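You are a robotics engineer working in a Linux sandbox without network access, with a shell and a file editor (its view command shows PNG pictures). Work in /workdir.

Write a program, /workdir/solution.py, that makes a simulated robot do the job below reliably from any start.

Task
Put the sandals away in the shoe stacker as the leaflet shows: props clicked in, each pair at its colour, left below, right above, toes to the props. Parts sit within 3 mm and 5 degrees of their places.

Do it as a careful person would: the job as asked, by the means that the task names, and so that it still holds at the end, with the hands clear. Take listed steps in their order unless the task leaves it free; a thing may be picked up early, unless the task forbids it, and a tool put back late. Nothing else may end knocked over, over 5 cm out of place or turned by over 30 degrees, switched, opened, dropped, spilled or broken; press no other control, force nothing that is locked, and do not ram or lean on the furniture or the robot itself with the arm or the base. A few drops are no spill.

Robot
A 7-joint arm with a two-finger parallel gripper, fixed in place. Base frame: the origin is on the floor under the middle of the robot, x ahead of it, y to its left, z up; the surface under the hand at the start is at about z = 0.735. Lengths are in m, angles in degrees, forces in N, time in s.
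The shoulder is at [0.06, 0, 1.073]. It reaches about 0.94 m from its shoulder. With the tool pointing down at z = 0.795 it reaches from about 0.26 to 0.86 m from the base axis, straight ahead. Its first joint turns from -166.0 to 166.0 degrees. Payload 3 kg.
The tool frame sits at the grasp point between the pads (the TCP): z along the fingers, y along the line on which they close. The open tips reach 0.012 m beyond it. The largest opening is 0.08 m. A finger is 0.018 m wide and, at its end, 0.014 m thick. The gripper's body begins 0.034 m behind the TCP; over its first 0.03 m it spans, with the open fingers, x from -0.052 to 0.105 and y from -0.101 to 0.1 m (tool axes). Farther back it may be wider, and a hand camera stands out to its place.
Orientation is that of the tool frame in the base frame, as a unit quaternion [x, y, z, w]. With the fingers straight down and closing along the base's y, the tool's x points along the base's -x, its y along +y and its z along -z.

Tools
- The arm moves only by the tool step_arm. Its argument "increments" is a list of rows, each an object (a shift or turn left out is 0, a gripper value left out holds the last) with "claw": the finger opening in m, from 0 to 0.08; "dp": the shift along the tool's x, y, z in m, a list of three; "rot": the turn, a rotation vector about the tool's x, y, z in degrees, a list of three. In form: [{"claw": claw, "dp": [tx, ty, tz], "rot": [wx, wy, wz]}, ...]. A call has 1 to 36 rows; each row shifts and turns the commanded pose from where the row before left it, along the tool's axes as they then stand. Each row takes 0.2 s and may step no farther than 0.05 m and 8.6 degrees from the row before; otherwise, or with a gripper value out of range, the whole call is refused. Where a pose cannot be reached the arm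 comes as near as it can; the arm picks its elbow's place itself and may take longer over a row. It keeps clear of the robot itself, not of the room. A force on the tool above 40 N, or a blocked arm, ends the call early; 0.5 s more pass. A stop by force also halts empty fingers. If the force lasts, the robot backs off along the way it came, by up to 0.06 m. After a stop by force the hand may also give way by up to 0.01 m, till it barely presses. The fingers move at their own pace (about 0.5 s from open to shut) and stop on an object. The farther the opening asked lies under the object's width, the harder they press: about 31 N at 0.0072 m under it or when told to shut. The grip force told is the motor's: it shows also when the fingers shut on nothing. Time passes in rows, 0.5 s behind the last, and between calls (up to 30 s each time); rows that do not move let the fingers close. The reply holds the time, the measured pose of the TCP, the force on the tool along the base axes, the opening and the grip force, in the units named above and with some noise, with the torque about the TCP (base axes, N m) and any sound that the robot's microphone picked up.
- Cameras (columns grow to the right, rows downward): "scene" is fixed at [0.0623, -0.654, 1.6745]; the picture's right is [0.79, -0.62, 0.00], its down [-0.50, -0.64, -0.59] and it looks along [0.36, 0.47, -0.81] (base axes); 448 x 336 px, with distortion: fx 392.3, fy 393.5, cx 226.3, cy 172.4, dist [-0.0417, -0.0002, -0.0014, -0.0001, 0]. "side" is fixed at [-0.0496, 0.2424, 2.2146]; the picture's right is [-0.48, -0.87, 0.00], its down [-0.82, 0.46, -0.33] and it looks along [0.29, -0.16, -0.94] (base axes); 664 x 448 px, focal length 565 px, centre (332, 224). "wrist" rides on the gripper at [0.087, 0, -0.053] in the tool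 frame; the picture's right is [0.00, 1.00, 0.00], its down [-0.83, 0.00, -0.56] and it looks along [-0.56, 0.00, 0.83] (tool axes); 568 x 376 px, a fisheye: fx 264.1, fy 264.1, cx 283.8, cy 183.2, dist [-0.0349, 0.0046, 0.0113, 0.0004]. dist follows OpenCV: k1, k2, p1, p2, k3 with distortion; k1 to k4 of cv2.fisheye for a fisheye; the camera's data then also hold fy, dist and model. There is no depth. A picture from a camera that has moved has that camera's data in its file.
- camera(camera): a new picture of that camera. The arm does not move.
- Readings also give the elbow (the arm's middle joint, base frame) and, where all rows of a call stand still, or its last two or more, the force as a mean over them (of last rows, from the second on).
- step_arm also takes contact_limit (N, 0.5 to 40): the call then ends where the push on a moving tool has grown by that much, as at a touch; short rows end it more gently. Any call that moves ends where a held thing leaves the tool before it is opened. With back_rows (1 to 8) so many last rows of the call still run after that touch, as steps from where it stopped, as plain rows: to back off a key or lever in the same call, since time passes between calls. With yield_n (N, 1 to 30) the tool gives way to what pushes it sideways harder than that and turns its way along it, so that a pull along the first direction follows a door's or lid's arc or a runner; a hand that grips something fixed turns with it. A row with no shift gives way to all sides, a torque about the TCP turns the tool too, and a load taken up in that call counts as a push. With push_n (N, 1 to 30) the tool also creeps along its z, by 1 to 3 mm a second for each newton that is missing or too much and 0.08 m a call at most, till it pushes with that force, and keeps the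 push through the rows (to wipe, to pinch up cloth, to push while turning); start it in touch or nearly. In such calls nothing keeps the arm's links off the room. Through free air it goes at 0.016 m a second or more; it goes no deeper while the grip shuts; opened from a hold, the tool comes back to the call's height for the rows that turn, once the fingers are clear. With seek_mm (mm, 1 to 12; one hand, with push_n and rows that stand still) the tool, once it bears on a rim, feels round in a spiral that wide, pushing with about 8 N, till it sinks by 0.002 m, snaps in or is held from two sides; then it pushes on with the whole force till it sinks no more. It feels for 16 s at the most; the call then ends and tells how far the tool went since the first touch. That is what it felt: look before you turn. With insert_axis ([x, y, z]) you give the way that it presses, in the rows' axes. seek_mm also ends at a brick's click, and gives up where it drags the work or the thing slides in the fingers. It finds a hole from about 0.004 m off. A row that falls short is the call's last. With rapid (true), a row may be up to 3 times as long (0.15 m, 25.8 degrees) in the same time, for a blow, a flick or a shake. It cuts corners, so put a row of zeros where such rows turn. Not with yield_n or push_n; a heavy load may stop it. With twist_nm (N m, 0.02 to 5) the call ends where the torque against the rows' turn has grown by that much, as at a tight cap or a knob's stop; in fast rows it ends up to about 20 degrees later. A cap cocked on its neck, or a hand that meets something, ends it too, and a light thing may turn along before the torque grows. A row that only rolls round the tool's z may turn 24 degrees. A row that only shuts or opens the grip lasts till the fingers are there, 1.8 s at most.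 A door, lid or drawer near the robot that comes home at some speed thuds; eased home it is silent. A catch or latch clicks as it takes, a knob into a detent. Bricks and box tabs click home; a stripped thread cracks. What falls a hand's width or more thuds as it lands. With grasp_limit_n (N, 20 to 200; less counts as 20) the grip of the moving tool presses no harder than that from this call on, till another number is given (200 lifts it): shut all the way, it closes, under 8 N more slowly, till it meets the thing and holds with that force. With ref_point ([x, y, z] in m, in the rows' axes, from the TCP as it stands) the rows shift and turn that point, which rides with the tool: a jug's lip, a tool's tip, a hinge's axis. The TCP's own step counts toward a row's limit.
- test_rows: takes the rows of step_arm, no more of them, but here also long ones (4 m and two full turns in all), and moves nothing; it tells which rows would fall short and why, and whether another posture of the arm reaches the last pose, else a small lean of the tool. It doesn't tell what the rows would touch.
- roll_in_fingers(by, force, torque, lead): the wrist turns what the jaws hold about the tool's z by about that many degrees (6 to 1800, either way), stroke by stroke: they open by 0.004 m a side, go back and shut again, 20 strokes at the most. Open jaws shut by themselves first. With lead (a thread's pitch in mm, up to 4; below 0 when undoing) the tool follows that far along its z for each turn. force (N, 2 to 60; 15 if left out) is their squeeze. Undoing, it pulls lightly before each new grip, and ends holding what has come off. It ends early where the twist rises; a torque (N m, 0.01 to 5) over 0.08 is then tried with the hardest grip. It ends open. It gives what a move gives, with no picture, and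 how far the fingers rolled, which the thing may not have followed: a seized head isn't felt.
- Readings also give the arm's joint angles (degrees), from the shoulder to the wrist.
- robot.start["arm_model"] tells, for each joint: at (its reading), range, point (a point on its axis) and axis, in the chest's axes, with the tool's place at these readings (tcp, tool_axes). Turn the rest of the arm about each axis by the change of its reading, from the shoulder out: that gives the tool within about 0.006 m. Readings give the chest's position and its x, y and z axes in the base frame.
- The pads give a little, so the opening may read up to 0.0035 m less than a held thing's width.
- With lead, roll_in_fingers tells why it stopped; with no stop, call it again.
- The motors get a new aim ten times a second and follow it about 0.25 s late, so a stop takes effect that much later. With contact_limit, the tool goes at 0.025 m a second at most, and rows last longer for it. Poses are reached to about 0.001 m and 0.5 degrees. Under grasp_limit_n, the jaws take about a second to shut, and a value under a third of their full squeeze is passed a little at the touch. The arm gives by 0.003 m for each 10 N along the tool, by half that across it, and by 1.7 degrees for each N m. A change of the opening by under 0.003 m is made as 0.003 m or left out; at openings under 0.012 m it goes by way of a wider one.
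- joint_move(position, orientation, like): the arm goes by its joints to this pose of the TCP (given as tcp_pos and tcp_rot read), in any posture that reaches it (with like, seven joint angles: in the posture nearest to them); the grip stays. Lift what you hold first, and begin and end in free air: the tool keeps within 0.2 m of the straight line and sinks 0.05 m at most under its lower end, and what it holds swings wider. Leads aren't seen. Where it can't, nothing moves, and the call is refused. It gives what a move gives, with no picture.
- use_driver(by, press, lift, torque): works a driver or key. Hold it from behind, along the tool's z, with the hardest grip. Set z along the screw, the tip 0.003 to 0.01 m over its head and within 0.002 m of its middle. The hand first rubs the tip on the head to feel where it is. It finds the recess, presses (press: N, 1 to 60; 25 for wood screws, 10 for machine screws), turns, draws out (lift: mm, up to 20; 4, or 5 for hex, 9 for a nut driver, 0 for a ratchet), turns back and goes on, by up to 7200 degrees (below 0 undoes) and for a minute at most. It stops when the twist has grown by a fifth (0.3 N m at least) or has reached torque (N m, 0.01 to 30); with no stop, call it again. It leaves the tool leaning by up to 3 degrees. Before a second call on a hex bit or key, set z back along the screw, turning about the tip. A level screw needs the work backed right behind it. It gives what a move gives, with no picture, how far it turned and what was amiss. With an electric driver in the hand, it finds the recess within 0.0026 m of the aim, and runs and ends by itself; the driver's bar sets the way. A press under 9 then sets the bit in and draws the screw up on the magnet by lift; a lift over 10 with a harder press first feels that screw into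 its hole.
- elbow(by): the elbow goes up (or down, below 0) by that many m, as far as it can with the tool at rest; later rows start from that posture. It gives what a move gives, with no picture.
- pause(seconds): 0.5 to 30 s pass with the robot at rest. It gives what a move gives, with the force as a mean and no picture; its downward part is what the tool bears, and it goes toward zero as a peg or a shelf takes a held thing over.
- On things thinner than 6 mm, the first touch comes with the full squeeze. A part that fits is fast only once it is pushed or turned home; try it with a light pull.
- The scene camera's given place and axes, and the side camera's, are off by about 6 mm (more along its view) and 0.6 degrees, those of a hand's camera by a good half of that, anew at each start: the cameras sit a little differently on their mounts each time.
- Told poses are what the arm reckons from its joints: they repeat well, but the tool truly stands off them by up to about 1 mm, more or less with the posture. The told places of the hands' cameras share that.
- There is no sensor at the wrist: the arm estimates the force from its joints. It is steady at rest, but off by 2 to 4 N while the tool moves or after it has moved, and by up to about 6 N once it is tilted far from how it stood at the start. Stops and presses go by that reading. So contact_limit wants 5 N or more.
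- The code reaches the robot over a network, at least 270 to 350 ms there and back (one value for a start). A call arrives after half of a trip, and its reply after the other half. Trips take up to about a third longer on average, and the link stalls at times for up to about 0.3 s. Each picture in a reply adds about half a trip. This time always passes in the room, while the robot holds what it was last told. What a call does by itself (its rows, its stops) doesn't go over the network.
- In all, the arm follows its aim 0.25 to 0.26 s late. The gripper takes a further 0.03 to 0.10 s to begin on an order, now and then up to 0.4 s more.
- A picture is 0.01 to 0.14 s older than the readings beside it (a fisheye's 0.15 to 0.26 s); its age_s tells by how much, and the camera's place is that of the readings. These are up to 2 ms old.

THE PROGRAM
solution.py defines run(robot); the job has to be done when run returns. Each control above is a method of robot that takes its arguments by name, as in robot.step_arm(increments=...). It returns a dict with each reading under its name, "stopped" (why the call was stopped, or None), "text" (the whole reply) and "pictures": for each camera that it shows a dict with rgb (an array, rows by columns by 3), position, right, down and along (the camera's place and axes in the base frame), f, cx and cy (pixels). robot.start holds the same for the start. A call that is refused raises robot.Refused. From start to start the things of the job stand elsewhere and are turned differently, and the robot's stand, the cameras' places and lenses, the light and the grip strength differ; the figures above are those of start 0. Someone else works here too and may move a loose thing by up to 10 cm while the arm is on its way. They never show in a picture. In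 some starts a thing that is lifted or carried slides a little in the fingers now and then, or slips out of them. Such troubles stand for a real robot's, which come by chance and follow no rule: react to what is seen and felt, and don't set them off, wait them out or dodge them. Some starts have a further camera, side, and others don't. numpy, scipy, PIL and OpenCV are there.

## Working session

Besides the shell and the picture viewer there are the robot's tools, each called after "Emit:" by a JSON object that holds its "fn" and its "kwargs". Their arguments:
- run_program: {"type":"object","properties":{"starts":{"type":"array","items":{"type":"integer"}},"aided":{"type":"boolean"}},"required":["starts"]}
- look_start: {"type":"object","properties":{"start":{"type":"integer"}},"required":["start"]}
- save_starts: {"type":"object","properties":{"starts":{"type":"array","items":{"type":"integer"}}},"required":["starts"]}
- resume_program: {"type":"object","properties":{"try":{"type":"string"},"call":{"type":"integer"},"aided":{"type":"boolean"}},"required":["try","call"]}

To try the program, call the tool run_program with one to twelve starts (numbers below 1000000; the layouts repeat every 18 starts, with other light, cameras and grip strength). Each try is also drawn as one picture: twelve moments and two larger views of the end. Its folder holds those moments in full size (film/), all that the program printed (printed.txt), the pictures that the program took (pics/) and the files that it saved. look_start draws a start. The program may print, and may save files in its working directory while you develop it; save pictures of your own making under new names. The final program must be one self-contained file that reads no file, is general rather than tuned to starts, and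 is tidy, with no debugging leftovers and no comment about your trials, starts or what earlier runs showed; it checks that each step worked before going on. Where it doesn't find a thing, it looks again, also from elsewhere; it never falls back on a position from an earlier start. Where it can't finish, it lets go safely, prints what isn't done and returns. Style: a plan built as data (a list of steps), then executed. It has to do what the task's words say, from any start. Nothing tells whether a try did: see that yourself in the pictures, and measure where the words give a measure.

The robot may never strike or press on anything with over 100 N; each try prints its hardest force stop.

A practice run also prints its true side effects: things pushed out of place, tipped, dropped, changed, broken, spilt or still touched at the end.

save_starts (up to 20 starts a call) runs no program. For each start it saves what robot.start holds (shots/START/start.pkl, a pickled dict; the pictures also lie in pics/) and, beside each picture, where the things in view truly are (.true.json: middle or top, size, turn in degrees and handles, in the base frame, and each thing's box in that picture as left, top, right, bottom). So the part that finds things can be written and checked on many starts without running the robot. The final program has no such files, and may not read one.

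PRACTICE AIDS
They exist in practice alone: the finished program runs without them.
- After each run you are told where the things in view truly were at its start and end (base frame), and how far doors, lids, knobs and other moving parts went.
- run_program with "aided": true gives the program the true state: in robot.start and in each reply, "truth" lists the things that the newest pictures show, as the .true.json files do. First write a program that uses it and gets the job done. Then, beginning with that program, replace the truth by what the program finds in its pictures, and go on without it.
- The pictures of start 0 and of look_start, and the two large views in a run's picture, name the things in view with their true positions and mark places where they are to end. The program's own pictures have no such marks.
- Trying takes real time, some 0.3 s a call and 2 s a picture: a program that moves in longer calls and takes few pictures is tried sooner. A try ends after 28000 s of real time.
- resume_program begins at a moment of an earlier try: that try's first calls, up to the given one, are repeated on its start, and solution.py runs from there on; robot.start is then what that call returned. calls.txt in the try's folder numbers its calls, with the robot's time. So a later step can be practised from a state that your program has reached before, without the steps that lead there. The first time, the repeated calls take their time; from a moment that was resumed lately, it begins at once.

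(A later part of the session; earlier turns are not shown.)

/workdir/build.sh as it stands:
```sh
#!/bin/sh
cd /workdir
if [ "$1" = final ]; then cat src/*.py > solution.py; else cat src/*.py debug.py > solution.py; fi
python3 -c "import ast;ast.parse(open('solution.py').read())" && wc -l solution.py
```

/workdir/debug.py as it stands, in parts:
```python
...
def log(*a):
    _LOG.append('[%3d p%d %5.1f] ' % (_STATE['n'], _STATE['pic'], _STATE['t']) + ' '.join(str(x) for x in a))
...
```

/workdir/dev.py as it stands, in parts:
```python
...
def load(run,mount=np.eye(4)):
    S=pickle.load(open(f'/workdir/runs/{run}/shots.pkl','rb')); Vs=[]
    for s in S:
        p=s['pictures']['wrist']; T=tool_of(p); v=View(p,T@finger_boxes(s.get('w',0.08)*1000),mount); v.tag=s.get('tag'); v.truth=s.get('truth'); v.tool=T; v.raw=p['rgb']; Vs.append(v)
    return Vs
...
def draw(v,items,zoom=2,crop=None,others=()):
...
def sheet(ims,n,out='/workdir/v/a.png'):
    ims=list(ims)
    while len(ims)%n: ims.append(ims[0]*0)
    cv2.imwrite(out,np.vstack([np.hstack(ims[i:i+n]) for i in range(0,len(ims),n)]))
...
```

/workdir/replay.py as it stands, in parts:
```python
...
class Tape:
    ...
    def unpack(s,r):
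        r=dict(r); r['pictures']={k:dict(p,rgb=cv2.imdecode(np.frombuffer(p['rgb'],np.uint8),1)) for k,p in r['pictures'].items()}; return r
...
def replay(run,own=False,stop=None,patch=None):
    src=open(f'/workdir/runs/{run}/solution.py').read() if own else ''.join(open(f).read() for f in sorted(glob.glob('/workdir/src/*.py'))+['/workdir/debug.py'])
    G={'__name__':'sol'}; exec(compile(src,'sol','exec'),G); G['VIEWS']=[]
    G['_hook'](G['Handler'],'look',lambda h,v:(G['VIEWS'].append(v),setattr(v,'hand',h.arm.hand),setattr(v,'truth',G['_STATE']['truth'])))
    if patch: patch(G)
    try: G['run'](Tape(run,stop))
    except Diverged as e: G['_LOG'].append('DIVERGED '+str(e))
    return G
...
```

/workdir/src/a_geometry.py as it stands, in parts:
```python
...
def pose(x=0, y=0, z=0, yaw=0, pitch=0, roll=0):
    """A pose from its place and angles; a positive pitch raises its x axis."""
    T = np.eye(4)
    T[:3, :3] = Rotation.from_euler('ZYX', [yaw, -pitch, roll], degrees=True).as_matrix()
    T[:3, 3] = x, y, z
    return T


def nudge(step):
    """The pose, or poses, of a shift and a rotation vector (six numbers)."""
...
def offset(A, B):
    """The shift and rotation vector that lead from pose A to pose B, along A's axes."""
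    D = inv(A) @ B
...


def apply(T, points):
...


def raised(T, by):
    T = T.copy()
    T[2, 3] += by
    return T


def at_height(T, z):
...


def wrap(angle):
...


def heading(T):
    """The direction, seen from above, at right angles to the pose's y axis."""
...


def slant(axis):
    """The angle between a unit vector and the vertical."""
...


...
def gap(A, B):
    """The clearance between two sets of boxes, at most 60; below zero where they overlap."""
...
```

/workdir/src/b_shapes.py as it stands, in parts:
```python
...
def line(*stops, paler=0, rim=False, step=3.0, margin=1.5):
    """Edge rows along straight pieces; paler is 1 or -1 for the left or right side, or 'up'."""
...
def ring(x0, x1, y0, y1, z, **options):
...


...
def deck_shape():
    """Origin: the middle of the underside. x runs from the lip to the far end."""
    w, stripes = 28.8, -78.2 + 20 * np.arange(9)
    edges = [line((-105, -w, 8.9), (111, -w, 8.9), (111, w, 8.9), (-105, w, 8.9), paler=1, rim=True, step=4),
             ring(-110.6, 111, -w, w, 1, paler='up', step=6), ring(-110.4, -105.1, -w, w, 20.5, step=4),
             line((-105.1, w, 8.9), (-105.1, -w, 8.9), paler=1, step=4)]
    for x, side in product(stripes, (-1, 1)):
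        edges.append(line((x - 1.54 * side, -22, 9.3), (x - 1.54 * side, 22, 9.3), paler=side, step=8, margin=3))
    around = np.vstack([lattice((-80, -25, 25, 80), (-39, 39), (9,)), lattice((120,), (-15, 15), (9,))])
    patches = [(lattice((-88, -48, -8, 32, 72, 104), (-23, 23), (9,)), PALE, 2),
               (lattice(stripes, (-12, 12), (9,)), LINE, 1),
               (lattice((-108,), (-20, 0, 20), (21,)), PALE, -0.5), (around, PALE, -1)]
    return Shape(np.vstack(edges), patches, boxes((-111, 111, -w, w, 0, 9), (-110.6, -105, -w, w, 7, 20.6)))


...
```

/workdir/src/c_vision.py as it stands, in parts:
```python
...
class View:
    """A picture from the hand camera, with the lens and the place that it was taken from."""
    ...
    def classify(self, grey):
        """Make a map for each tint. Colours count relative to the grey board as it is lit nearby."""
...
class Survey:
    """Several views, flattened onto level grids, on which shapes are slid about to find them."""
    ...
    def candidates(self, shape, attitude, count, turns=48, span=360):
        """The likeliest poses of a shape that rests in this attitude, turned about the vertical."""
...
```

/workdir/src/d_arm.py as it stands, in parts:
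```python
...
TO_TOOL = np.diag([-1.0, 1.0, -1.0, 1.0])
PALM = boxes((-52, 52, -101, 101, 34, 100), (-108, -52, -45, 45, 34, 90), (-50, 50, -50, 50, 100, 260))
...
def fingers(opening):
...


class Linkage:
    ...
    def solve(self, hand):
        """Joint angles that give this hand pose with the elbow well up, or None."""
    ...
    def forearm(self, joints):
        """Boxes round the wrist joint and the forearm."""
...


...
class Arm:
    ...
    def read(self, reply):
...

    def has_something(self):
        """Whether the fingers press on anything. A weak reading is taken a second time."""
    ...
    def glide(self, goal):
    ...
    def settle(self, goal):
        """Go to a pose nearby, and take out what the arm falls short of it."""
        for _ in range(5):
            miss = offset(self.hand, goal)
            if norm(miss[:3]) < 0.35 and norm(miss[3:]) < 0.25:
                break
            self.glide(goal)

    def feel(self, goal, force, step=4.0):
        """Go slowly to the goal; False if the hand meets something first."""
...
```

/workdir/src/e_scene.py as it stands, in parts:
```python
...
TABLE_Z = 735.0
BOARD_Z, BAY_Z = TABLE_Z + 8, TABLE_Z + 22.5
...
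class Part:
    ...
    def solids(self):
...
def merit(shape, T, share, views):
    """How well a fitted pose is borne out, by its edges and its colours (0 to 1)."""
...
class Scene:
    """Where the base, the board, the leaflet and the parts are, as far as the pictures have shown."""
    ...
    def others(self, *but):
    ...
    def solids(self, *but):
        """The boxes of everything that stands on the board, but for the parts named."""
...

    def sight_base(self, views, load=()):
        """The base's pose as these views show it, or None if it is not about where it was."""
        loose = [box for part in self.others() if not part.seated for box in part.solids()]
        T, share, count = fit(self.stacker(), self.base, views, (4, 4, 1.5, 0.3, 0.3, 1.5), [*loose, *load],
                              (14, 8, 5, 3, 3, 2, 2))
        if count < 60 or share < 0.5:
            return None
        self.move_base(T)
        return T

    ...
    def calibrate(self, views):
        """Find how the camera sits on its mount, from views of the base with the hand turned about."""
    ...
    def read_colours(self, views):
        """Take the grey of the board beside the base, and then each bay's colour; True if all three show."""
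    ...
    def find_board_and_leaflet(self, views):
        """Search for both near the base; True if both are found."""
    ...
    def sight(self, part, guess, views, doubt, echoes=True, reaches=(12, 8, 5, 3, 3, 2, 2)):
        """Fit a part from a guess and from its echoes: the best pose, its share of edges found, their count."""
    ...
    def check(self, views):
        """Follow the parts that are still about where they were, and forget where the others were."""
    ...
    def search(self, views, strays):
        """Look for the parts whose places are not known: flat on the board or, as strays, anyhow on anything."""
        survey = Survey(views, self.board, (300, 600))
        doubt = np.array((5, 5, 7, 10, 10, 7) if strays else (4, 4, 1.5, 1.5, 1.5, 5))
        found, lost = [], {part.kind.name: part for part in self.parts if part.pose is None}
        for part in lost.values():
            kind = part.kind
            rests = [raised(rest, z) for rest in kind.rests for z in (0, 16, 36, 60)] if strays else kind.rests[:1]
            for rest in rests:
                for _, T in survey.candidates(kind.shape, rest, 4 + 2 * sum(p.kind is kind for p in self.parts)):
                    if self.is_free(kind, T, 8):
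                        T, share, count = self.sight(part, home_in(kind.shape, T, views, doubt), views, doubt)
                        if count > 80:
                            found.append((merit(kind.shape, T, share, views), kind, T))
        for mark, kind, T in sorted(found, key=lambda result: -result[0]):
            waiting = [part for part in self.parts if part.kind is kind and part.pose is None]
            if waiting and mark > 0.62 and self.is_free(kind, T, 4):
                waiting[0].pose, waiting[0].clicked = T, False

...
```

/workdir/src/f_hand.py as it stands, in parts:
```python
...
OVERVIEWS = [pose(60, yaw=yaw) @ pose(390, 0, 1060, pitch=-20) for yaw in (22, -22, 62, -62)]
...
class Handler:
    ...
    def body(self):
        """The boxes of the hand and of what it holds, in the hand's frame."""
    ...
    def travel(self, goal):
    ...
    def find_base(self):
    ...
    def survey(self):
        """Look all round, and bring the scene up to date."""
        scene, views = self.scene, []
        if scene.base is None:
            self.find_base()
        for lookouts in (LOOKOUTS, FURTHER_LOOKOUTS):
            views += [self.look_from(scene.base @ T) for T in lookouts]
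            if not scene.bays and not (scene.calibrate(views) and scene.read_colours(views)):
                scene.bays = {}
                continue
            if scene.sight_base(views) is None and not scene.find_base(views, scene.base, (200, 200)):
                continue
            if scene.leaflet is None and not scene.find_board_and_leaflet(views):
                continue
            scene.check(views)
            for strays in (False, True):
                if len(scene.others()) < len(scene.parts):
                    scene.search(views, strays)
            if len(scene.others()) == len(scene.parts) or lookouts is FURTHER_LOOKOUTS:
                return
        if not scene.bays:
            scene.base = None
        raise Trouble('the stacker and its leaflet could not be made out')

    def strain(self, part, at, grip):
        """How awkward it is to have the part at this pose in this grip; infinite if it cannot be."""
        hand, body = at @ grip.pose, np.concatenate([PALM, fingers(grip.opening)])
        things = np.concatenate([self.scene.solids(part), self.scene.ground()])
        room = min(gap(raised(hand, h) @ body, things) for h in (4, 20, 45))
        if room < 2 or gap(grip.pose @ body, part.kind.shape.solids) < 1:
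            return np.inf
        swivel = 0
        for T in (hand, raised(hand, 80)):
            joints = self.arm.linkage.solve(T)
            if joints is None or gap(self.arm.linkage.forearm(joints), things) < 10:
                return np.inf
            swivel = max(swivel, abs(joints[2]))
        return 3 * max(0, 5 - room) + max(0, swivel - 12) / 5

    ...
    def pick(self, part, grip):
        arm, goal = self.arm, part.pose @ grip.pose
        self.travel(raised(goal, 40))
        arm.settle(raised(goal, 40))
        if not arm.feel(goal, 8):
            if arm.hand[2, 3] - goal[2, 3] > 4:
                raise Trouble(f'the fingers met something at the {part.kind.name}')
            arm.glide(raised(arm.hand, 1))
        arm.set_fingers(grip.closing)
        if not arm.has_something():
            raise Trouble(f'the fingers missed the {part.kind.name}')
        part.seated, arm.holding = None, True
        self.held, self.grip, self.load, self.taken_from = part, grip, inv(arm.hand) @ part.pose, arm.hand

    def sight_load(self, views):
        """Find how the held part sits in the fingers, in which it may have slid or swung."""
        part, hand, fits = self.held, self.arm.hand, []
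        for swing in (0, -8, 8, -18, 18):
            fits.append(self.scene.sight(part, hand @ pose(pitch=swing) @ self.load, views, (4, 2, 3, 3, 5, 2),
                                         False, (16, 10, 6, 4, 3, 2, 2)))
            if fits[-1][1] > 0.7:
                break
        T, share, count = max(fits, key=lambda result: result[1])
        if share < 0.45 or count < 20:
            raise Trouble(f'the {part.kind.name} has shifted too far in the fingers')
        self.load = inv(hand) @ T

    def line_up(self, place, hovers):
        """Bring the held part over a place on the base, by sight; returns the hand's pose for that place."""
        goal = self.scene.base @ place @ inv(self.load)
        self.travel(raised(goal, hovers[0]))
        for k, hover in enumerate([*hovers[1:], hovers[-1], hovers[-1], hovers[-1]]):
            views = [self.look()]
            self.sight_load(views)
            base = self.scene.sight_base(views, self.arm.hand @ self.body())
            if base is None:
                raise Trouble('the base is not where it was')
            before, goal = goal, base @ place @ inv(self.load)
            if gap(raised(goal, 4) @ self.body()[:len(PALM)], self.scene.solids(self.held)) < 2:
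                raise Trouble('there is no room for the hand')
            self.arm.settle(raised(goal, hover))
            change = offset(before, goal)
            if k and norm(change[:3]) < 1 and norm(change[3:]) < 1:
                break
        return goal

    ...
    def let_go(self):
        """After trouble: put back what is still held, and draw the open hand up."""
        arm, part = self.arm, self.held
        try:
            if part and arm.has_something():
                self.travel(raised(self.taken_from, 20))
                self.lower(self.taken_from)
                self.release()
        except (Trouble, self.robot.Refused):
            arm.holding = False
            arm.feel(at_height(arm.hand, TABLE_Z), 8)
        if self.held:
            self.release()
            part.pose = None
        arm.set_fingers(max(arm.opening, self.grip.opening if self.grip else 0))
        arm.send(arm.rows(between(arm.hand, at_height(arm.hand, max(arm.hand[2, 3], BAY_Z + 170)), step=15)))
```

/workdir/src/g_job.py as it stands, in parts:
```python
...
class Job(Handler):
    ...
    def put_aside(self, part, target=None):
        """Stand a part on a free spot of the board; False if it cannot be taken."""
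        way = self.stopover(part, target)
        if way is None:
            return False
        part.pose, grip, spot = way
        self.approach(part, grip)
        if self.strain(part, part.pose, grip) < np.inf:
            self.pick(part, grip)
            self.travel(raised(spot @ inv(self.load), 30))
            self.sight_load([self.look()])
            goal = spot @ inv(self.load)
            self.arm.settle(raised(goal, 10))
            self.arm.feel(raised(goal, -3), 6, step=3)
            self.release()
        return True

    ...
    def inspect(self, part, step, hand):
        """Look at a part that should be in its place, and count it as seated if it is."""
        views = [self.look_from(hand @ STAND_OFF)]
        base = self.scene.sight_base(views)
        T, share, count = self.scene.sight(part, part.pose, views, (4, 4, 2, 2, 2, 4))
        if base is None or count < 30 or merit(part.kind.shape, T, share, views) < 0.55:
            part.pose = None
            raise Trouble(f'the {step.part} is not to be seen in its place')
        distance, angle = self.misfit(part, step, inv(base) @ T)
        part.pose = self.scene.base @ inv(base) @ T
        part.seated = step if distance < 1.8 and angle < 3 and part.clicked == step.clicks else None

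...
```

View /workdir/v/a.png

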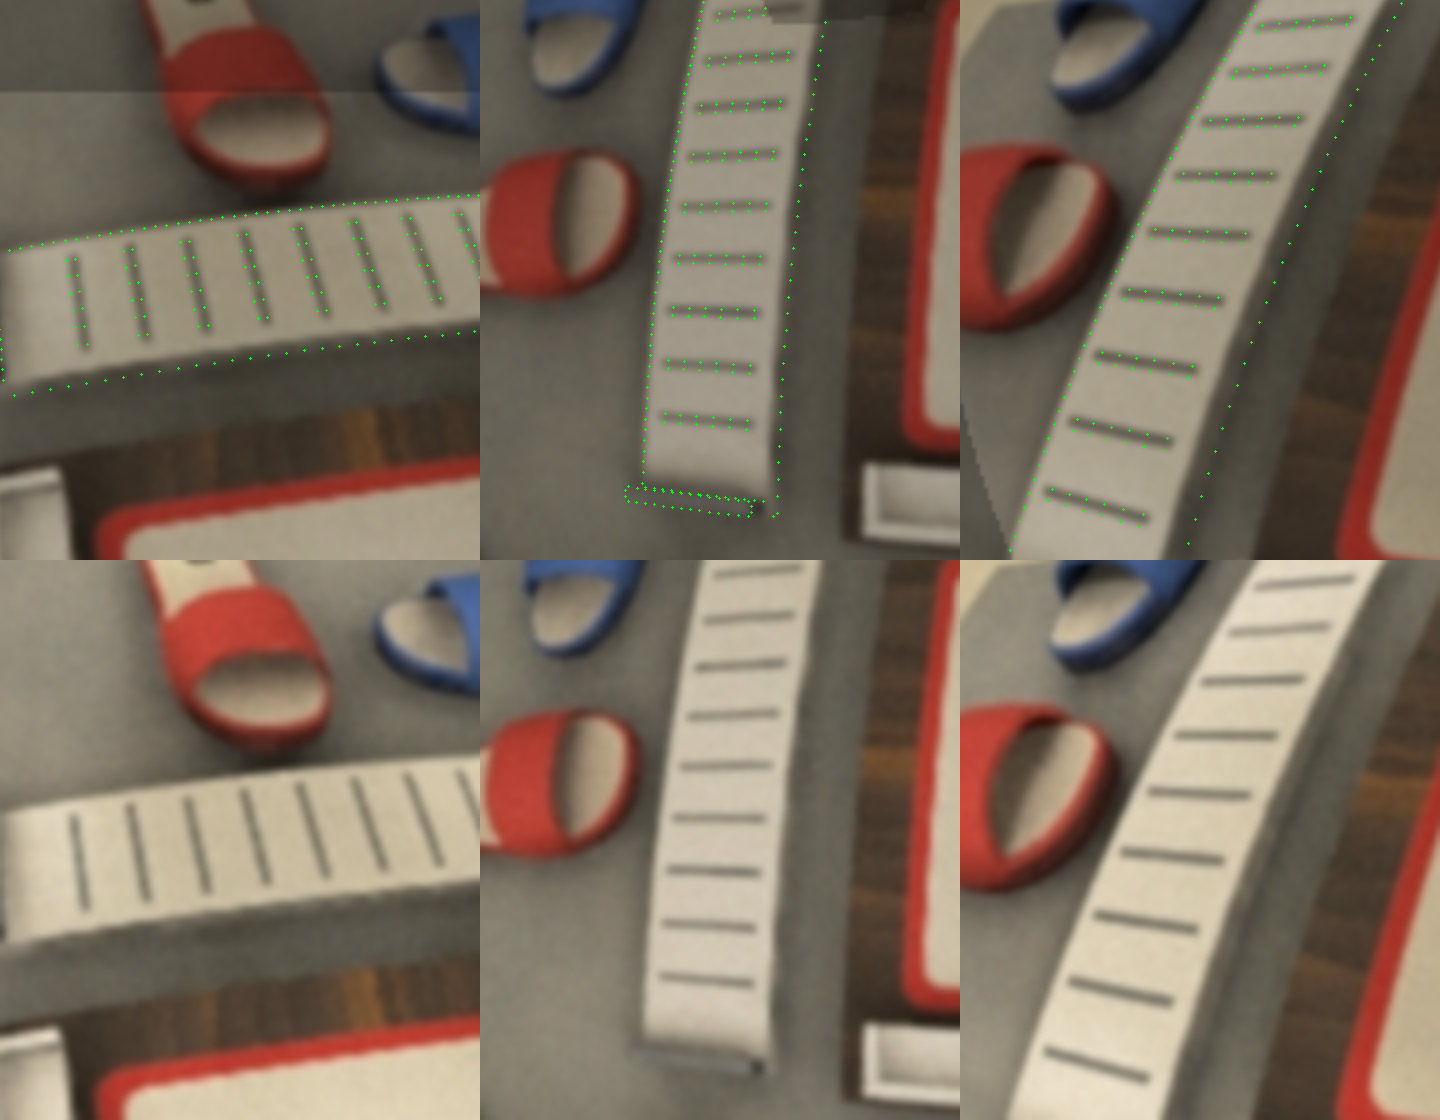

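```bash
cd /workdir && cat > t10.py <<'E'
import pickle,sys,numpy as np
from scipy.spatial.transform import Rotation as R
np.set_printoptions(precision=2,suppress=True,linewidth=200)
tape=pickle.load(open(f'runs/{sys.argv[1]}/tape.pkl','rb'))
def T(r):
    M=np.eye(4); M[:3,:3]=R.from_quat(r['tcp_rot']).as_matrix(); M[:3,3]=np.array(r['tcp_pos'])*1000; return M
prev=None; C=T(tape[0][2]); k=0
for i,(n,kw,r) in enumerate(tape):
    if isinstance(r,str) or 'tcp_pos' not in r: continue
    M=T(r)
    if n=='step_arm':
        C0=C.copy()
        for row in kw['increments']:
            D=np.eye(4); D[:3,3]=np.array(row.get('dp',[0,0,0]))*1000; D[:3,:3]=R.from_rotvec(row.get('rot',[0,0,0]),degrees=True).as_matrix(); C=C@D
        if r['stopped']: C=M.copy()
        six=lambda A,B:np.r_[B[:3,3]-A[:3,3],R.from_matrix(B[:3,:3]@A[:3,:3].T).as_rotvec(degrees=True)]
        if int(sys.argv[2])<=i<=int(sys.argv[3]): print(i,len(kw['increments']),'cmd',six(C0,C),'got',six(prev,M),'meas-cmd',six(C,M), 'STOP' if r['stopped'] else '')
    elif n!='start': C=M.copy()
    prev=M
E
python3 t10.py 008_start0 24 41; python3 t10.py 008_start0 256 270
```

```text
25 19 cmd [-151.1   160.78 -130.99   -7.78   -8.42  -90.16] got [-151.7   160.7  -131.     -7.87   -8.32  -90.26] meas-cmd [-0.27 -0.56  0.   -0.08 -0.09 -0.04] 
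28 5 cmd [  0.95  -7.36 -43.04   0.57  -0.01   0.42] got [  1.2   -6.7  -42.8    0.65   0.12   0.42] meas-cmd [-0.01  0.1   0.24 -0.01  0.04 -0.03] 
29 1 cmd [-0.19 -0.72 -0.23 -0.08 -0.13 -0.  ] got [ 0.2 -1.4 -0.1  0.   0.   0. ] meas-cmd [ 0.38 -0.58  0.37  0.07  0.17 -0.03] 
30 1 cmd [-0.39  0.68 -0.13 -0.08 -0.13 -0.  ] got [-1.    0.8  -0.8  -0.25 -0.41  0.04] meas-cmd [-0.24 -0.46 -0.3  -0.1  -0.11  0.01] 
31 1 cmd [ 0.61 -0.12  0.67  0.17  0.28 -0.04] got [ 0.2  -0.1   0.9   0.25  0.41 -0.04] meas-cmd [-0.65 -0.44 -0.06 -0.02  0.03  0.01] 
32 1 cmd [ 0.41 -0.02 -0.23 -0.08 -0.13 -0.  ] got [ 0.7 -0.6  0.   0.   0.   0. ] meas-cmd [-0.36 -1.02  0.17  0.06  0.16  0.01] 
33 1 cmd [-0.29  0.58 -0.23 -0.08 -0.13 -0.  ] got [-0.5   1.    0.1  -0.33 -0.49  0.03] meas-cmd [-0.57 -0.6   0.5  -0.19 -0.2   0.04] 
34 11 cmd [  0.07  -0.28 -40.33   0.25   0.36  -0.03] got [  0.5   -0.3  -40.7    0.4    0.42  -0.12] meas-cmd [-0.14 -0.62  0.13 -0.04 -0.14 -0.04] 
35 1 cmd [0. 0. 0. 0. 0. 0.] got [ 0.1  0.  -0.2  0.   0.   0. ] meas-cmd [-0.04 -0.62 -0.07 -0.04 -0.14 -0.04] 
37 20 cmd [279.46 235.45  48.38  -0.1   -0.03  89.85] got [279.   235.7   48.9   -0.35   0.1   89.95] meas-cmd [-0.5  -0.37  0.45 -0.09 -0.12  0.06] 
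40 19 cmd [-279.3  -235.37  -28.72    0.16    0.05  -89.95] got [-279.2  -235.6   -29.4     0.37   -0.11  -89.71] meas-cmd [-0.4  -0.6  -0.23 -0.09 -0.14  0.3 ] 
41 8 cmd [ -0.2   -0.7  -19.43  -0.01  -0.17  -0.19] got [  0.2   -0.1  -19.2    0.08  -0.03  -0.49] meas-cmd [0. 0. 0. 0. 0. 0.] STOP
257 22 cmd [-144.03  476.89 -133.     17.12  -17.74   89.02] got [-143.7   477.2  -132.4    17.08  -17.72   88.88] meas-cmd [-0.3   0.57  0.94 -0.21  0.04 -0.17] 
260 6 cmd [ -0.8   26.29 -40.26  -0.44   0.46   0.51] got [ -1.1   26.4  -40.5   -0.33   0.32   0.32] meas-cmd [-0.59  0.69  0.7  -0.1  -0.1  -0.35] 
261 1 cmd [ 0.35 -0.26  0.14 -0.11  0.14  0.18] got [-0.2  -0.3   0.2  -0.08  0.41  0.49] meas-cmd [-1.14  0.64  0.76 -0.07  0.17 -0.05] 
262 1 cmd [ 0.55  0.04 -0.05 -0.02 -0.27 -0.3 ] got [ 1.7  0.3 -0.4  0.   0.   0. ] meas-cmd [ 0.01  0.9   0.42 -0.05  0.43  0.25] 
263 1 cmd [-1.16 -0.25  0.33 -0.02 -0.27 -0.3 ] got [-1.6  -0.5   0.1  -0.24 -0.41 -0.57] meas-cmd [-0.43  0.65  0.18 -0.27  0.29 -0.01] 
264 1 cmd [0.44 0.24 0.25 0.21 0.14 0.27] got [0.   0.1  0.   0.49 0.16 0.08] meas-cmd [-0.87  0.51 -0.07  0.    0.32 -0.19] 
265 1 cmd [ 0.44  0.14  0.25 -0.27 -0.02  0.18] got [ 0.1   0.   -0.1  -0.16 -0.32  0.16] meas-cmd [-1.22  0.37 -0.41  0.11  0.02 -0.21] 
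266 10 cmd [  0.36   0.06 -39.66  -0.11   0.3    0.02] got [  0.3    0.2  -39.5   -0.49   0.32   0.16] meas-cmd [-1.27  0.51 -0.26 -0.27  0.04 -0.07] 
267 1 cmd [0. 0. 0. 0. 0. 0.] got [-0.3  -0.2   0.4  -0.08  0.08 -0.  ] meas-cmd [-1.57  0.31  0.14 -0.35  0.12 -0.07] 
269 19 cmd [ 276.08 -112.91   48.8     0.29    0.23  -90.68] got [ 276.7  -113.3    47.6     0.11   -0.32  -90.58] meas-cmd [-0.95 -0.09 -1.06 -0.34  0.11  0.02] 
```

```bash
cd /workdir && python3 - <<'E'
def sub(p,*pairs):
    s=open(p).read()
    for a,b in pairs:
        assert s.count(a)==1,(p,a,s.count(a))
        s=s.replace(a,b)
    open(p,'w').write(s)
sub('src/b_shapes.py',
('''    edges = [line((-105, -w, 8.9), (111, -w, 8.9), (111, w, 8.9), (-105, w, 8.9), paler=1, rim=True, step=4),
             ring(-110.6, 111, -w, w, 1, paler='up', step=6), ring(-110.4, -105.1, -w, w, 20.5, step=4),
             line((-105.1, w, 8.9), (-105.1, -w, 8.9), paler=1, step=4)]''',
'''    edges = [ring(-105.1, 111, -w, w, 8.9, paler=1, step=4), ring(-110.4, -105.1, -w, w, 20.5, step=6)]'''))
sub('src/d_arm.py',
('''        """Go to a pose nearby, and take out what the arm falls short of it."""
        for _ in range(5):
            miss = offset(self.hand, goal)
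            if norm(miss[:3]) < 0.35 and norm(miss[3:]) < 0.25:
                break
            self.glide(goal)''','''        """Go to a pose nearby, and take out what the arm falls short of it."""
        self.glide(goal)
        for _ in range(5):
            miss = offset(self.hand, goal)
            if norm(miss[:2]) < 0.55 and norm(miss[3:]) < 0.45:
                break
            self.glide(self.hand @ nudge(0.6 * miss))'''))
sub('src/f_hand.py',
('''        self.travel(raised(goal, 40))
        arm.settle(raised(goal, 40))
''','''        self.travel(raised(goal, 40))
'''),
('''        for T in (hand, raised(hand, 80)):
            joints = self.arm.linkage.solve(T)
            if joints is None or gap(self.arm.linkage.forearm(joints), things) < 10:
                return np.inf
            swivel = max(swivel, abs(joints[2]))
        return 3 * max(0, 5 - room) + max(0, swivel - 12) / 5''','''        for T in (hand, raised(hand, 55)):
            joints = linkage.solve(T)
            if joints is None or gap(linkage.forearm(joints), things) < 10:
                return np.inf
            at_limit = not linkage.low[6] + 5 < joints[6] < linkage.high[6] - 5
            twist = max(twist, max(0, abs(joints[2]) - 20) / 50 + 1.5 * at_limit)
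        return 3 * max(0, 5 - room) + twist'''),
("        swivel = 0\n","        linkage, twist = self.arm.linkage, 0\n"),
("self.scene.sight_base(views, self.arm.hand @ self.body())","self.scene.sight_base(views, self.held)"),
("            self.sight_load(views)\n","            self.sight_load(views)\n"),
("        self.load = inv(hand) @ T\n","        part.pose, self.load = T, inv(hand) @ T\n"),
("self.scene.sight_base(views, self.held)","self.scene.sight_base(views)"),
("gap(raised(goal, 4) @ self.body()[:len(PALM)], self.scene.solids(self.held))","gap(goal @ PALM, self.scene.solids(self.held))"),
("            self.arm.settle(raised(goal, 10))\n","            self.arm.glide(raised(goal, 10))\n"),
) if 0 else None
E
cat > ed.py <<'E'
def sub(p,*pairs):
    p='/workdir/src/'+p if '/' not in p else p
    s=open(p).read()
    for a,b in pairs:
        assert s.count(a)==1,(p,a,s.count(a))
        s=s.replace(a,b)
    open(p,'w').write(s)
E
python3 - <<'E'
from ed import sub
sub('f_hand.py',
('''        self.travel(raised(goal, 40))
        arm.settle(raised(goal, 40))
''','''        self.travel(raised(goal, 40))
'''),
('''        for T in (hand, raised(hand, 80)):
            joints = self.arm.linkage.solve(T)
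            if joints is None or gap(self.arm.linkage.forearm(joints), things) < 10:
                return np.inf
            swivel = max(swivel, abs(joints[2]))
        return 3 * max(0, 5 - room) + max(0, swivel - 12) / 5''','''        for T in (hand, raised(hand, 55)):
            joints = linkage.solve(T)
            if joints is None or gap(linkage.forearm(joints), things) < 10:
                return np.inf
            at_limit = not linkage.low[6] + 5 < joints[6] < linkage.high[6] - 5
            twist = max(twist, max(0, abs(joints[2]) - 20) / 50 + 1.5 * at_limit)
        return 3 * max(0, 5 - room) + twist'''),
("        swivel = 0\n","        linkage, twist = self.arm.linkage, 0\n"),
("self.scene.sight_base(views, self.arm.hand @ self.body())","self.scene.sight_base(views)"),
("        self.load = inv(hand) @ T\n","        part.pose, self.load = T, inv(hand) @ T\n"),
("gap(raised(goal, 4) @ self.body()[:len(PALM)], self.scene.solids(self.held))","gap(goal @ PALM, self.scene.solids(self.held))"),
)
sub('g_job.py',("            self.arm.settle(raised(goal, 10))\n","            self.arm.glide(raised(goal, 10))\n"))
sub('e_scene.py',
("def sight_base(self, views, load=()):","def sight_base(self, views):"),
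("(4, 4, 1.5, 0.3, 0.3, 1.5), [*loose, *load],\n                              (14, 8, 5, 3, 3, 2, 2))","(4, 4, 1.5, 0.3, 0.3, 1.5), loose,\n                              (14, 8, 5, 3, 3, 2, 2))"),
("survey = Survey(views, self.board, (300, 600))","survey = Survey(views, self.board @ pose(50), (250, 600))"),
("survey.candidates(kind.shape, rest, 4 + 2 * sum(p.kind is kind for p in self.parts))","survey.candidates(kind.shape, rest, 4 + 2 * sum(p.kind is kind for p in self.parts))"),
)
E
grep -n "side view\|def line\|rim" src/b_shapes.py | head -20
cat > t11.py <<'E'
"""t11 RUN : gather the views of every survey of a recorded run into a pickle for offline tests"""
from replay import *
run=sys.argv[1]
G=replay(run,True); 
tape=Tape(run)
pics=[tape.unpack(r) for n,kw,r in tape.tape if n=='camera']
sc=G['_STATE']['job'].scene
pickle.dump(dict(pics=pics,hands=[v.hand for v in G['VIEWS']],mount=sc.mount,grey=sc.grey,base=sc.base,board=sc.board,leaflet=sc.leaflet),open(f'runs/{run}/views.pkl','wb'))
print(len(pics),len(G['VIEWS']),G['_LOG'][-1])
E
time python3 t11.py 008_start0; grep -n "SURVEY\|TROUBLE" runs/008_start0/log.txt | cut -c1-110
```

```text
9:#   a flag for the rim of a pale top, which stands out only while the face under it is turned away.
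15:def line(*stops, paler=0, rim=False, step=3.0, margin=1.5):
23:            rows.append([*(a + s * way), *way, *side, rim])
60:                  ring(*socket, 12.7, paler=1, rim=True), ring(*socket, 0.4, paler='up', step=4),
63:                       (-88.9, y - 34, 26.6), paler=1, rim=True, step=4),
64:                  line((-88.9, y - 29, 19), (-88.9, y + 29, 19), paler=1, rim=True, step=4),
Looking again: the base is not where it was
Looking again: the base is not where it was
Looking again: the base is not where it was
Looking again: the base is not where it was
Looking again: the base is not where it was
Looking again: the base is not where it was
Looking again: the base is not where it was
Looking again: it slipped out of the fingers
Looking again: it slipped out of the fingers
Looking again: the base is not where it was
Looking again: the base is not where it was
Looking again: the base is not where it was
Not done: the prop in the red bay
Not done: the prop in the yellow bay
Not done: the prop in the blue bay
Not done: the left red sandal in the red bay
Not done: the left yellow sandal in the yellow bay
Not done: the left blue sandal in the blue bay
Not done: the deck in the red bay
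Not done: the deck in the yellow bay
Not done: the deck in the blue bay
Not done: the right red sandal in the red bay
Not done: the right yellow sandal in the yellow bay
Not done: the right blue sandal in the blue bay
calls 486 pics 97 time 941.4
97 97 [486 p97 941.4] END cpu 109
1:[  0 p0   0.0] SURVEY
32:[ 38 p9  85.7] TROUBLE <run_path>.Trouble: the base is not where it was [597.3  92.  843.3   0.  -12.2  -0.
35:[ 44 p9  99.1] SURVEY
72:[ 78 p17 156.7] TROUBLE <run_path>.Trouble: the base is not where it was [597.9  91.  842.8   0.1 -12.1   0
75:[ 84 p17 170.4] SURVEY
112:[113 p25 223.6] TROUBLE <run_path>.Trouble: the base is not where it was [597.9  89.5 845.9  -0.1 -11.7   
115:[119 p25 237.2] SURVEY
152:[154 p33 300.7] TROUBLE <run_path>.Trouble: the base is not where it was [598.5  91.  843.1  -0.2 -11.7  -
155:[160 p33 314.7] SURVEY
191:[190 p41 369.9] TROUBLE <run_path>.Trouble: the base is not where it was [596.5  91.  842.6   0.3  -0.2  -
194:[196 p41 383.7] SURVEY
230:[230 p49 442.6] TROUBLE <run_path>.Trouble: the base is not where it was [597.4  90.9 844.6   0.3   0.1   
233:[236 p49 456.1] SURVEY
269:[270 p57 514.7] TROUBLE <run_path>.Trouble: the base is not where it was [598.5  91.1 843.1   0.2  -0.5   
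272:[276 p57 528.2] SURVEY
306:[309 p64 587.4] TROUBLE <run_path>.Trouble: it slipped out of the fingers [595.3  90.5 844.3   0.8  -0.1  
307:[312 p64 592.0] SURVEY
341:[345 p71 666.4] TROUBLE <run_path>.Trouble: it slipped out of the fingers [516.  -75.9 848.9 135.3  10.6  
342:[348 p71 671.0] SURVEY
389:[400 p81 783.8] TROUBLE <run_path>.Trouble: the base is not where it was [597.7  91.6 844.8   0.1  -0.   -
392:[406 p81 797.7] SURVEY
428:[440 p89 855.1] TROUBLE <run_path>.Trouble: the base is not where it was [598.6  93.3 845.5   0.5   0.2   
431:[446 p89 868.5] SURVEY
467:[480 p97 927.2] TROUBLE <run_path>.Trouble: the base is not where it was [597.5  91.1 843.2  -0.3   0.2   
real	1m52.532s
user	1m42.047s
sys	0m10.738s
```

```bash
cd /workdir && sed -n '142,160p;180,193p;194,232p' runs/008_start0/log.txt | grep -v "sandal\|deck" | cut -c1-200
```

```text
[137 p31 267.8]  approach prop [-175.2 -133.5  -15.1  -90.4   -0.2    0.2] grip [  0.   0.  52.  -0. -12.   0.] 80
[138 p31 272.3] REGROUP [ 19.9  12.1 -54.6 117.   -2.8  74.1 -34.5]
[143 p32 283.0]    sight prop share 0.80 n 173 merit 0.80 moved [ 0.3 -0.1 -0.1  0.1 -0.2  0.5] err [1.8 1.3 0.2] yaw 0.0 tilt 0.3/0
[149 p32 290.6]    settled in 4 [-0.29, 0.03, 0.03, 0.2, 0.02, -0.05]
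[151 p32 295.4]  picked [ 0.4  0.1 -0.6 -0.4  0.  -0.2] w 69.7 f 30.5 [ -4.   6. -21. 166.  43.  19.  23.]
[154 p33 300.7]    sight prop share 0.94 n 70 merit 0.77 moved [-0.2 -0.9  1.1 -0.5  0.8  0.1] err [ 1.7 -0.7  0.4] yaw -0.0 tilt 0.6/1
[154 p33 300.7]    load [-0.4 -0.6  1.8 -0.   0.8  0.2]
[154 p33 300.7]    base None share 0.00 n 0
[154 p33 300.7] TROUBLE <run_path>.Trouble: the base is not where it was [598.5  91.  843.1  -0.2 -11.7  -0.4] w 69.7
[156 p33 305.0]    >> step_arm ['stopped in row 11: the held thing left the tool; the commanded pose is now the measured one'] F [1.3, 0.4, 0.3]
[157 p33 309.6]    >> step_arm ['stopped in row 18: the force on the tool changed by as much as was asked; the commanded pose now lies on the r'] F [1.0, -0.2, 1.7]
[160 p33 314.7] SURVEY
[178 p39 344.3]    base (array([-0.1,  0.1,  0. ,  0. , -0.2,  0. ]), 'err [-0.2 -0.8  0.9] yaw 0.0 tilt 0.2/0') share 0.88 n 4599
[178 p39 344.3]    sight prop share 0.58 n 205 merit 0.60 moved [ 0.3 -0.3  0.   0.  -0.1  0.1] 
[178 p39 344.3] STEP prop red
[178 p39 344.3]  approach prop [-178.2  211.7  -14.2   89.6    0.2   -0.1] grip [ 0.  0. 52. -0.  0.  0.] 80
[182 p40 355.7]    sight prop share 0.69 n 173 merit 0.74 moved [ 0.6  0.2 -0.5 -0.3  0.6  0.7] err [-0.3 -1.2  0.6] yaw 0.3 tilt 0.6/0
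[185 p40 359.8]    settled in 1 [0.05, -0.24, 0.18, -0.18, -0.01, 0.11]
[187 p40 364.8]  picked [-0.3 -0.3 -0.3 -0.2 -0.   0.2] w 69.7 f 30.9 [ 38.   7.  -1. 167.  -6.   5. -47.]
[190 p41 369.9]    sight prop share 0.89 n 74 merit 0.73 moved [ 1.7 -0.7 -0.3  0.2  0.8 -0.2] err [ 2.  -0.6  0.1] yaw -0.0 tilt 1.0/0
[190 p41 369.9]    load [ 2.  -0.3  0.   0.4  0.8 -0.4]
[190 p41 369.9]    base None share 0.00 n 0
[190 p41 369.9] TROUBLE <run_path>.Trouble: the base is not where it was [596.5  91.  842.6   0.3  -0.2  -0.5] w 69.7
[193 p41 378.4]    >> step_arm ['stopped in row 8: the force on the tool changed by as much as was asked; the commanded pose now lies on the ro'] F [1.8, 0.1, 0.4]
[193 p41 378.4]  lowered True [ 0.6 -0.6 -0.  -0.2 -0.   0.2]
[196 p41 383.7] SURVEY
[214 p47 414.2]    base (array([ 0.1, -0. , -0.1, -0. , -0. ,  0. ]), 'err [-0.1 -0.8  0.8] yaw 0.0 tilt 0.1/0') share 0.88 n 4585
[214 p47 414.2]    sight prop share 0.57 n 203 merit 0.60 moved [-0.1 -0.4  0.   0.1 -0.   0.1] 
[214 p47 414.2]    sight prop share 0.71 n 458 merit 0.73 moved [-2.1 -0.6  0.3  0.1 -1.4 -0.4] 
[214 p47 414.2]    sight prop share 0.74 n 469 merit 0.76 moved [ 0.   0.1 -0.1 -0.   0.1  0.2] 
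[214 p47 414.2]       prop (array([-176.3,  212.5,  -14.7,   89.9,    0.2,   -0.2]), '', 'err [-1.5 -1.4  0.6] yaw -0.1 tilt 0.2/0')
[214 p47 414.2]       prop (array([-179. , -210.6,  -15.7,  -90.6,    0.2,   -0.2]), '', 'err [ 1.3  1.  -0.4] yaw -0.6 tilt 0.3/0')
[214 p47 414.2]       prop (array([-340.1,  137.6,  -11.9, -175.6,   42.1,    4.4]), '', 'err [142.3  61.5  -6.3] yaw -85.6 tilt 42.5/0')
[214 p47 414.2] STEP prop red
[214 p47 414.2]  approach prop [-176.3  212.5  -14.7   89.9    0.2   -0.2] grip [ 0.  0. 52. -0.  0.  0.] 80
[218 p48 424.2]    sight prop share 0.64 n 173 merit 0.70 moved [ 0.3  0.3 -0.3  0.1  0.3  0.3] err [-0.9 -1.2  0.3] yaw 0.2 tilt 0.2/0
[225 p48 432.9]    settled in 5 [0.34, 0.08, -0.11, 0.11, 0.32, -0.35]
[227 p48 437.6]  picked [-0.1 -0.4 -0.1  0.4 -0.   0.2] w 69.4 f 31.0 [ 37.   7.   1. 167.   0.   6. -53.]
[230 p49 442.6]    sight prop share 0.96 n 72 merit 0.77 moved [ 1.8 -0.8  0.5  0.2 -0.1  0.3] err [ 1.2 -0.6  0.7] yaw 0.4 tilt 0.3/1
[230 p49 442.6]    load [ 1.9 -0.8  0.6 -0.3 -0.1  0. ]
[230 p49 442.6]    base None share 0.00 n 0
[230 p49 442.6] TROUBLE <run_path>.Trouble: the base is not where it was [597.4  90.9 844.6   0.3   0.1   0.5] w 69.4
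[233 p49 451.1]    >> step_arm ['stopped in row 8: the force on the tool changed by as much as was asked; the commanded pose now lies on the ro'] F [0.5, -1.3, -0.4]
[233 p49 451.1]  lowered True [ 0.6 -0.5  0.  -0.1 -0.1  0.2]
```

```bash
cd /workdir && python3 - <<'E'
from ed import sub
sub('f_hand.py',
('''        except (Trouble, self.robot.Refused):
            arm.holding = False
            arm.feel(at_height(arm.hand, TABLE_Z), 8)
''','''        except (Trouble, self.robot.Refused):
            arm.holding = False
            if arm.has_something():
                arm.feel(at_height(arm.hand, TABLE_Z), 8)
'''))
E
cat >> dev.py <<'E'
def six(T): return np.r_[T[:3,3],heading(T),np.degrees(np.arcsin(np.clip(T[2,0],-1,1))),np.degrees(np.arcsin(np.clip(T[2,1],-1,1)))].round(1)
def recorded(run):
    """the wrist pictures of a recorded run with the hand's pose, the opening and the truth"""
    out=[]; last=None
    for n,kw,r in pickle.load(open(f'/workdir/runs/{run}/tape.pkl','rb')):
        if isinstance(r,str): continue
        if 'tcp_pos' in r: last=r
        if n=='camera':
            p=r['pictures']['wrist']; p=dict(p,rgb=cv2.imdecode(np.frombuffer(p['rgb'],np.uint8),1))
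            T=np.eye(4); T[:3]=np.c_[Rotation.from_quat(last['tcp_rot']).as_matrix(),np.array(last['tcp_pos'])*1000]
            out.append((p,T@TO_TOOL,last['grip_width']*1000,r.get('truth')))
    return out
def mkview(rec,sc):
    p,H,w,tr=rec; v=View(p,H@fingers(w),sc.mount); v.raw=p['rgb']; v.hand=H; v.truth=tr
    v.classify(0.6*np.median(v.rgb,axis=(0,1)) if sc.grey is None else sc.grey); return v
def first_survey(R,n0=1):
    sc=Scene(); v=mkview(R[n0-1],sc); ov=OVERVIEWS[n0-1]
    assert sc.find_base([v],ov@pose(pitch=20)@pose(z=BAY_Z-1060),(330,520))
    V=[mkview(r,sc) for r in R[n0:n0+6]]
    assert sc.calibrate(V) and sc.read_colours(V); sc.sight_base(V); assert sc.find_board_and_leaflet(V)
    return sc,V
def terr(name,T,views):
    key={'prop':'deck prop','deck':'stacker deck','base':'stacker base'}.get(name) or name.split()[1]
    c={'prop':(0,0,37.5),'deck':(0,0,10.4),'base':(0,0,6)}.get(name,(0,0,19.8)); p=apply(T,np.array([c],float))[0]
    ts=[t for v in views for t in (v.truth or []) if t['name'].startswith(key)]
    if not ts: return 'no truth'
    t=min(ts,key=lambda t:norm(np.array(t['centre'])*1000-p)); dy=wrap(heading(T)-t['yaw']-(0 if 'sandal' in name else 90))
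    if name=='prop': dy=(dy+90)%180-90
    return 'err %s yaw %.1f tilt %.1f/%s'%(((p-np.array(t['centre'])*1000)@pose(yaw=heading(T))[:3,:3]).round(1),dy,slant(T[:3,2]),t['tilt'])
def show_parts(sc,V):
    for p in sc.parts:
        if p.pose is None: print('  ',p.kind.name,'MISSING'); continue
        _,sh,n=sc.sight(p,p.pose,V,(1,1,1,1,1,1),False,(2,)); print('  ',p.kind.name,six(inv(sc.base)@p.pose),'share %.2f n %d merit %.2f'%(sh,n,merit(p.kind.shape,p.pose,sh,V)),terr(p.kind.name,p.pose,V))
E
cat > t12.py <<'E'
from dev import *
R=recorded('008_start0'); sc,V=first_survey(R); t=time.time(); sc.search(V,False); print(time.time()-t); show_parts(sc,V)
V=[mkview(r,sc) for r in R[64:70]]; sc.check(V); sc.search(V,False); t=time.time(); sc.search(V,True); print(time.time()-t); show_parts(sc,V)
print([t for t in V[2].truth if 'prop' in t['name']])
sheet([draw(V[k],[(p.kind.shape,p.pose) for p in sc.others() if p.kind.name=='prop'],zoom=1) for k in (0,1,2,3)],2)
E
python3 t12.py
```

```text
10.856363773345947
   prop [-178.8 -135.2  -15.    89.8   -0.1   -0.2] share 0.80 n 663 merit 0.81 err [-0.9 -1.   0.4] yaw -0.2 tilt 0.2/0
   prop [-178.1  211.5  -14.    89.5    0.    -0.3] share 0.75 n 478 merit 0.75 err [-1.4 -1.6  1.4] yaw -0.5 tilt 0.3/0
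   prop [-179.1 -210.3  -15.2  -90.7    0.3   -0.1] share 0.70 n 424 merit 0.74 err [0.9 0.9 0.2] yaw -0.7 tilt 0.3/0
   deck [-179.    40.2  -14.6  -90.1   -0.2    0.4] share 0.98 n 1249 merit 0.97 err [0.6 0.9 0.7] yaw -0.1 tilt 0.4/0
   deck [   0.9 -216.1  -15.2   -0.    -0.1   -0.3] share 0.93 n 1255 merit 0.93 err [ 0.8 -0.8  0.1] yaw -0.0 tilt 0.3/0
   deck [  0.7 215.7 -14.1   0.1  -0.    0.5] share 0.94 n 1258 merit 0.93 err [ 0.6 -1.2  1.1] yaw 0.0 tilt 0.5/0
   left red sandal [  90.1 -431.8  -17.   -50.9   -0.6   -0.1] share 0.96 n 204 merit 0.81 err [ 2.1 -0.2 -2.3] yaw 0.1 tilt 0.6/0
   right red sandal [ -6.6 338.1 -14.1 -86.9  -0.   -1. ] share 0.99 n 284 merit 0.88 err [1.8 1.6 0.6] yaw 0.1 tilt 1.0/0
   left yellow sandal [-162.5  408.9  -14.8  -97.4    0.    -0.2] share 0.96 n 207 merit 0.91 err [ 1.8  0.8 -0.2] yaw 0.6 tilt 0.2/0
   right yellow sandal [-176.5 -409.7  -16.5  117.9    0.2   -0.4] share 0.87 n 205 merit 0.83 err [-0.7  0.  -1.9] yaw -0.1 tilt 0.5/0
   left blue sandal [ 130.9  311.6  -14.7 -178.     0.2   -1.3] share 0.93 n 331 merit 0.87 err [ 0.1  0.6 -0. ] yaw -0.0 tilt 1.3/0
   right blue sandal [ -50.  -357.4  -14.9   90.9   -0.6   -0.1] share 0.95 n 239 merit 0.86 err [-0.   0.1 -0.2] yaw -0.1 tilt 0.6/0
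18.744266510009766
   prop [ 53.4 117.9  -2.4  16.4  -0.   -0.2] share 0.74 n 790 merit 0.75 err [ 1.  -1.1 -1. ] yaw 0.4 tilt 0.2/0
   prop [-22.6 -25.9   7.7 136.5  88.9  -0.9] share 0.86 n 1072 merit 0.84 err [-0.8  0.   0.1] yaw 0.5 tilt 90.7/90
   prop [-179.2 -210.5  -15.5  -90.6    0.3   -0.2] share 0.74 n 470 merit 0.76 err [ 1.1  0.8 -0.1] yaw -0.6 tilt 0.4/0
   deck [-179.    40.2  -14.8  -90.    -0.2    0.2] share 0.97 n 1241 merit 0.97 err [0.7 0.9 0.5] yaw -0.1 tilt 0.3/0
   deck [   0.8 -216.2  -15.2   -0.    -0.1   -0.3] share 0.92 n 1256 merit 0.93 err [ 0.7 -0.9  0.1] yaw -0.0 tilt 0.3/0
   deck [  0.6 215.8 -14.3   0.    0.    0.5] share 0.94 n 1182 merit 0.90 err [ 0.6 -1.1  0.9] yaw 0.0 tilt 0.5/0
   left red sandal [  90.2 -432.2  -16.8  -51.1   -0.4   -0.2] share 0.96 n 205 merit 0.83 err [ 2.3 -0.3 -2.1] yaw -0.1 tilt 0.4/0
   right red sandal [ -6.6 338.2 -14.3 -86.8  -0.1  -0.5] share 0.99 n 285 merit 0.88 err [1.7 1.4 0.4] yaw 0.2 tilt 0.5/0
   left yellow sandal [-162.8  409.1  -15.2  -97.2    0.3   -0.6] share 0.95 n 208 merit 0.90 err [ 1.6  0.6 -0.5] yaw 0.8 tilt 0.7/0
   right yellow sandal [-176.9 -409.9  -17.   117.8    0.7    0. ] share 0.88 n 205 merit 0.84 err [-0.9  0.3 -2.3] yaw -0.2 tilt 0.7/0
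   left blue sandal [ 130.8  311.8  -14.8 -177.9    0.3   -1.5] share 0.94 n 326 merit 0.87 err [ 0.1  0.5 -0.1] yaw 0.1 tilt 1.6/0
   right blue sandal [ -50.  -357.5  -14.9   90.9   -0.5   -0.2] share 0.96 n 239 merit 0.87 err [-0.2  0.1 -0.2] yaw -0.1 tilt 0.5/0
[{'name': 'deck prop', 'centre': [0.549, 0.11, 0.794], 'size': [0.07, 0.016, 0.075], 'yaw': -74.0, 'tilt': 0, 'foot_top_z': [0.757, 0.832]}, {'name': 'deck prop', 'centre': [0.501, -0.06, 0.765], 'size': [0.07, 0.016, 0.075], 'yaw': 46.0, 'tilt': 90, 'foot_top_z': [0.757, 0.773]}, {'name': 'deck prop', 'centre': [0.317, -0.218, 0.78], 'size': [0.07, 0.016, 0.075], 'yaw': 0.0, 'tilt': 0, 'foot_top_z': [0.743, 0.818]}]
```

View /workdir/v/a.png

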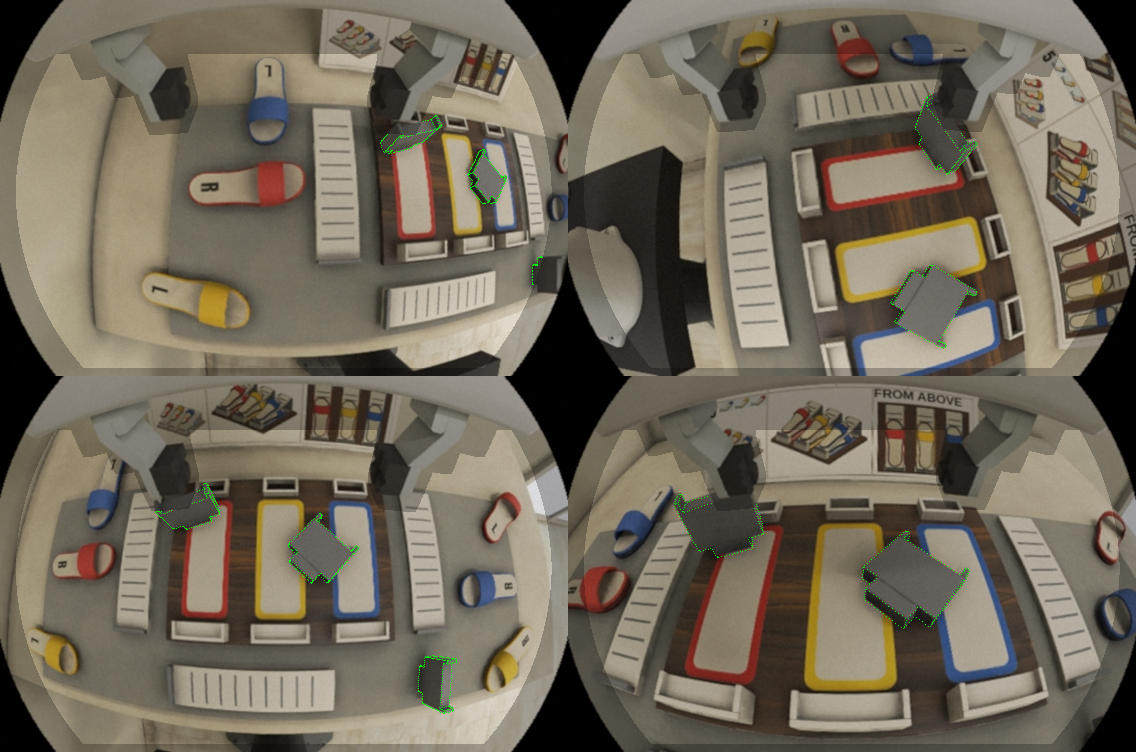

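```bash
cd /workdir && python3 - <<'E'
from ed import sub
sub('f_hand.py',
('''            for strays in (False, True):
''','''            for strays in (True,) if scene.others() else (False, True):
'''))
E
./build.sh; cat > lg.sh <<'E'
#!/bin/sh
# lg.sh RUN : the outline of a run's log
grep -v "   sight\|       \|   base\|   load\|settled\|force on the tool changed\|^\[.*\] search" /workdir/runs/$1/log.txt | cut -c1-${2:-170}
E
chmod +x lg.sh
```

```text
1357 solution.py
```

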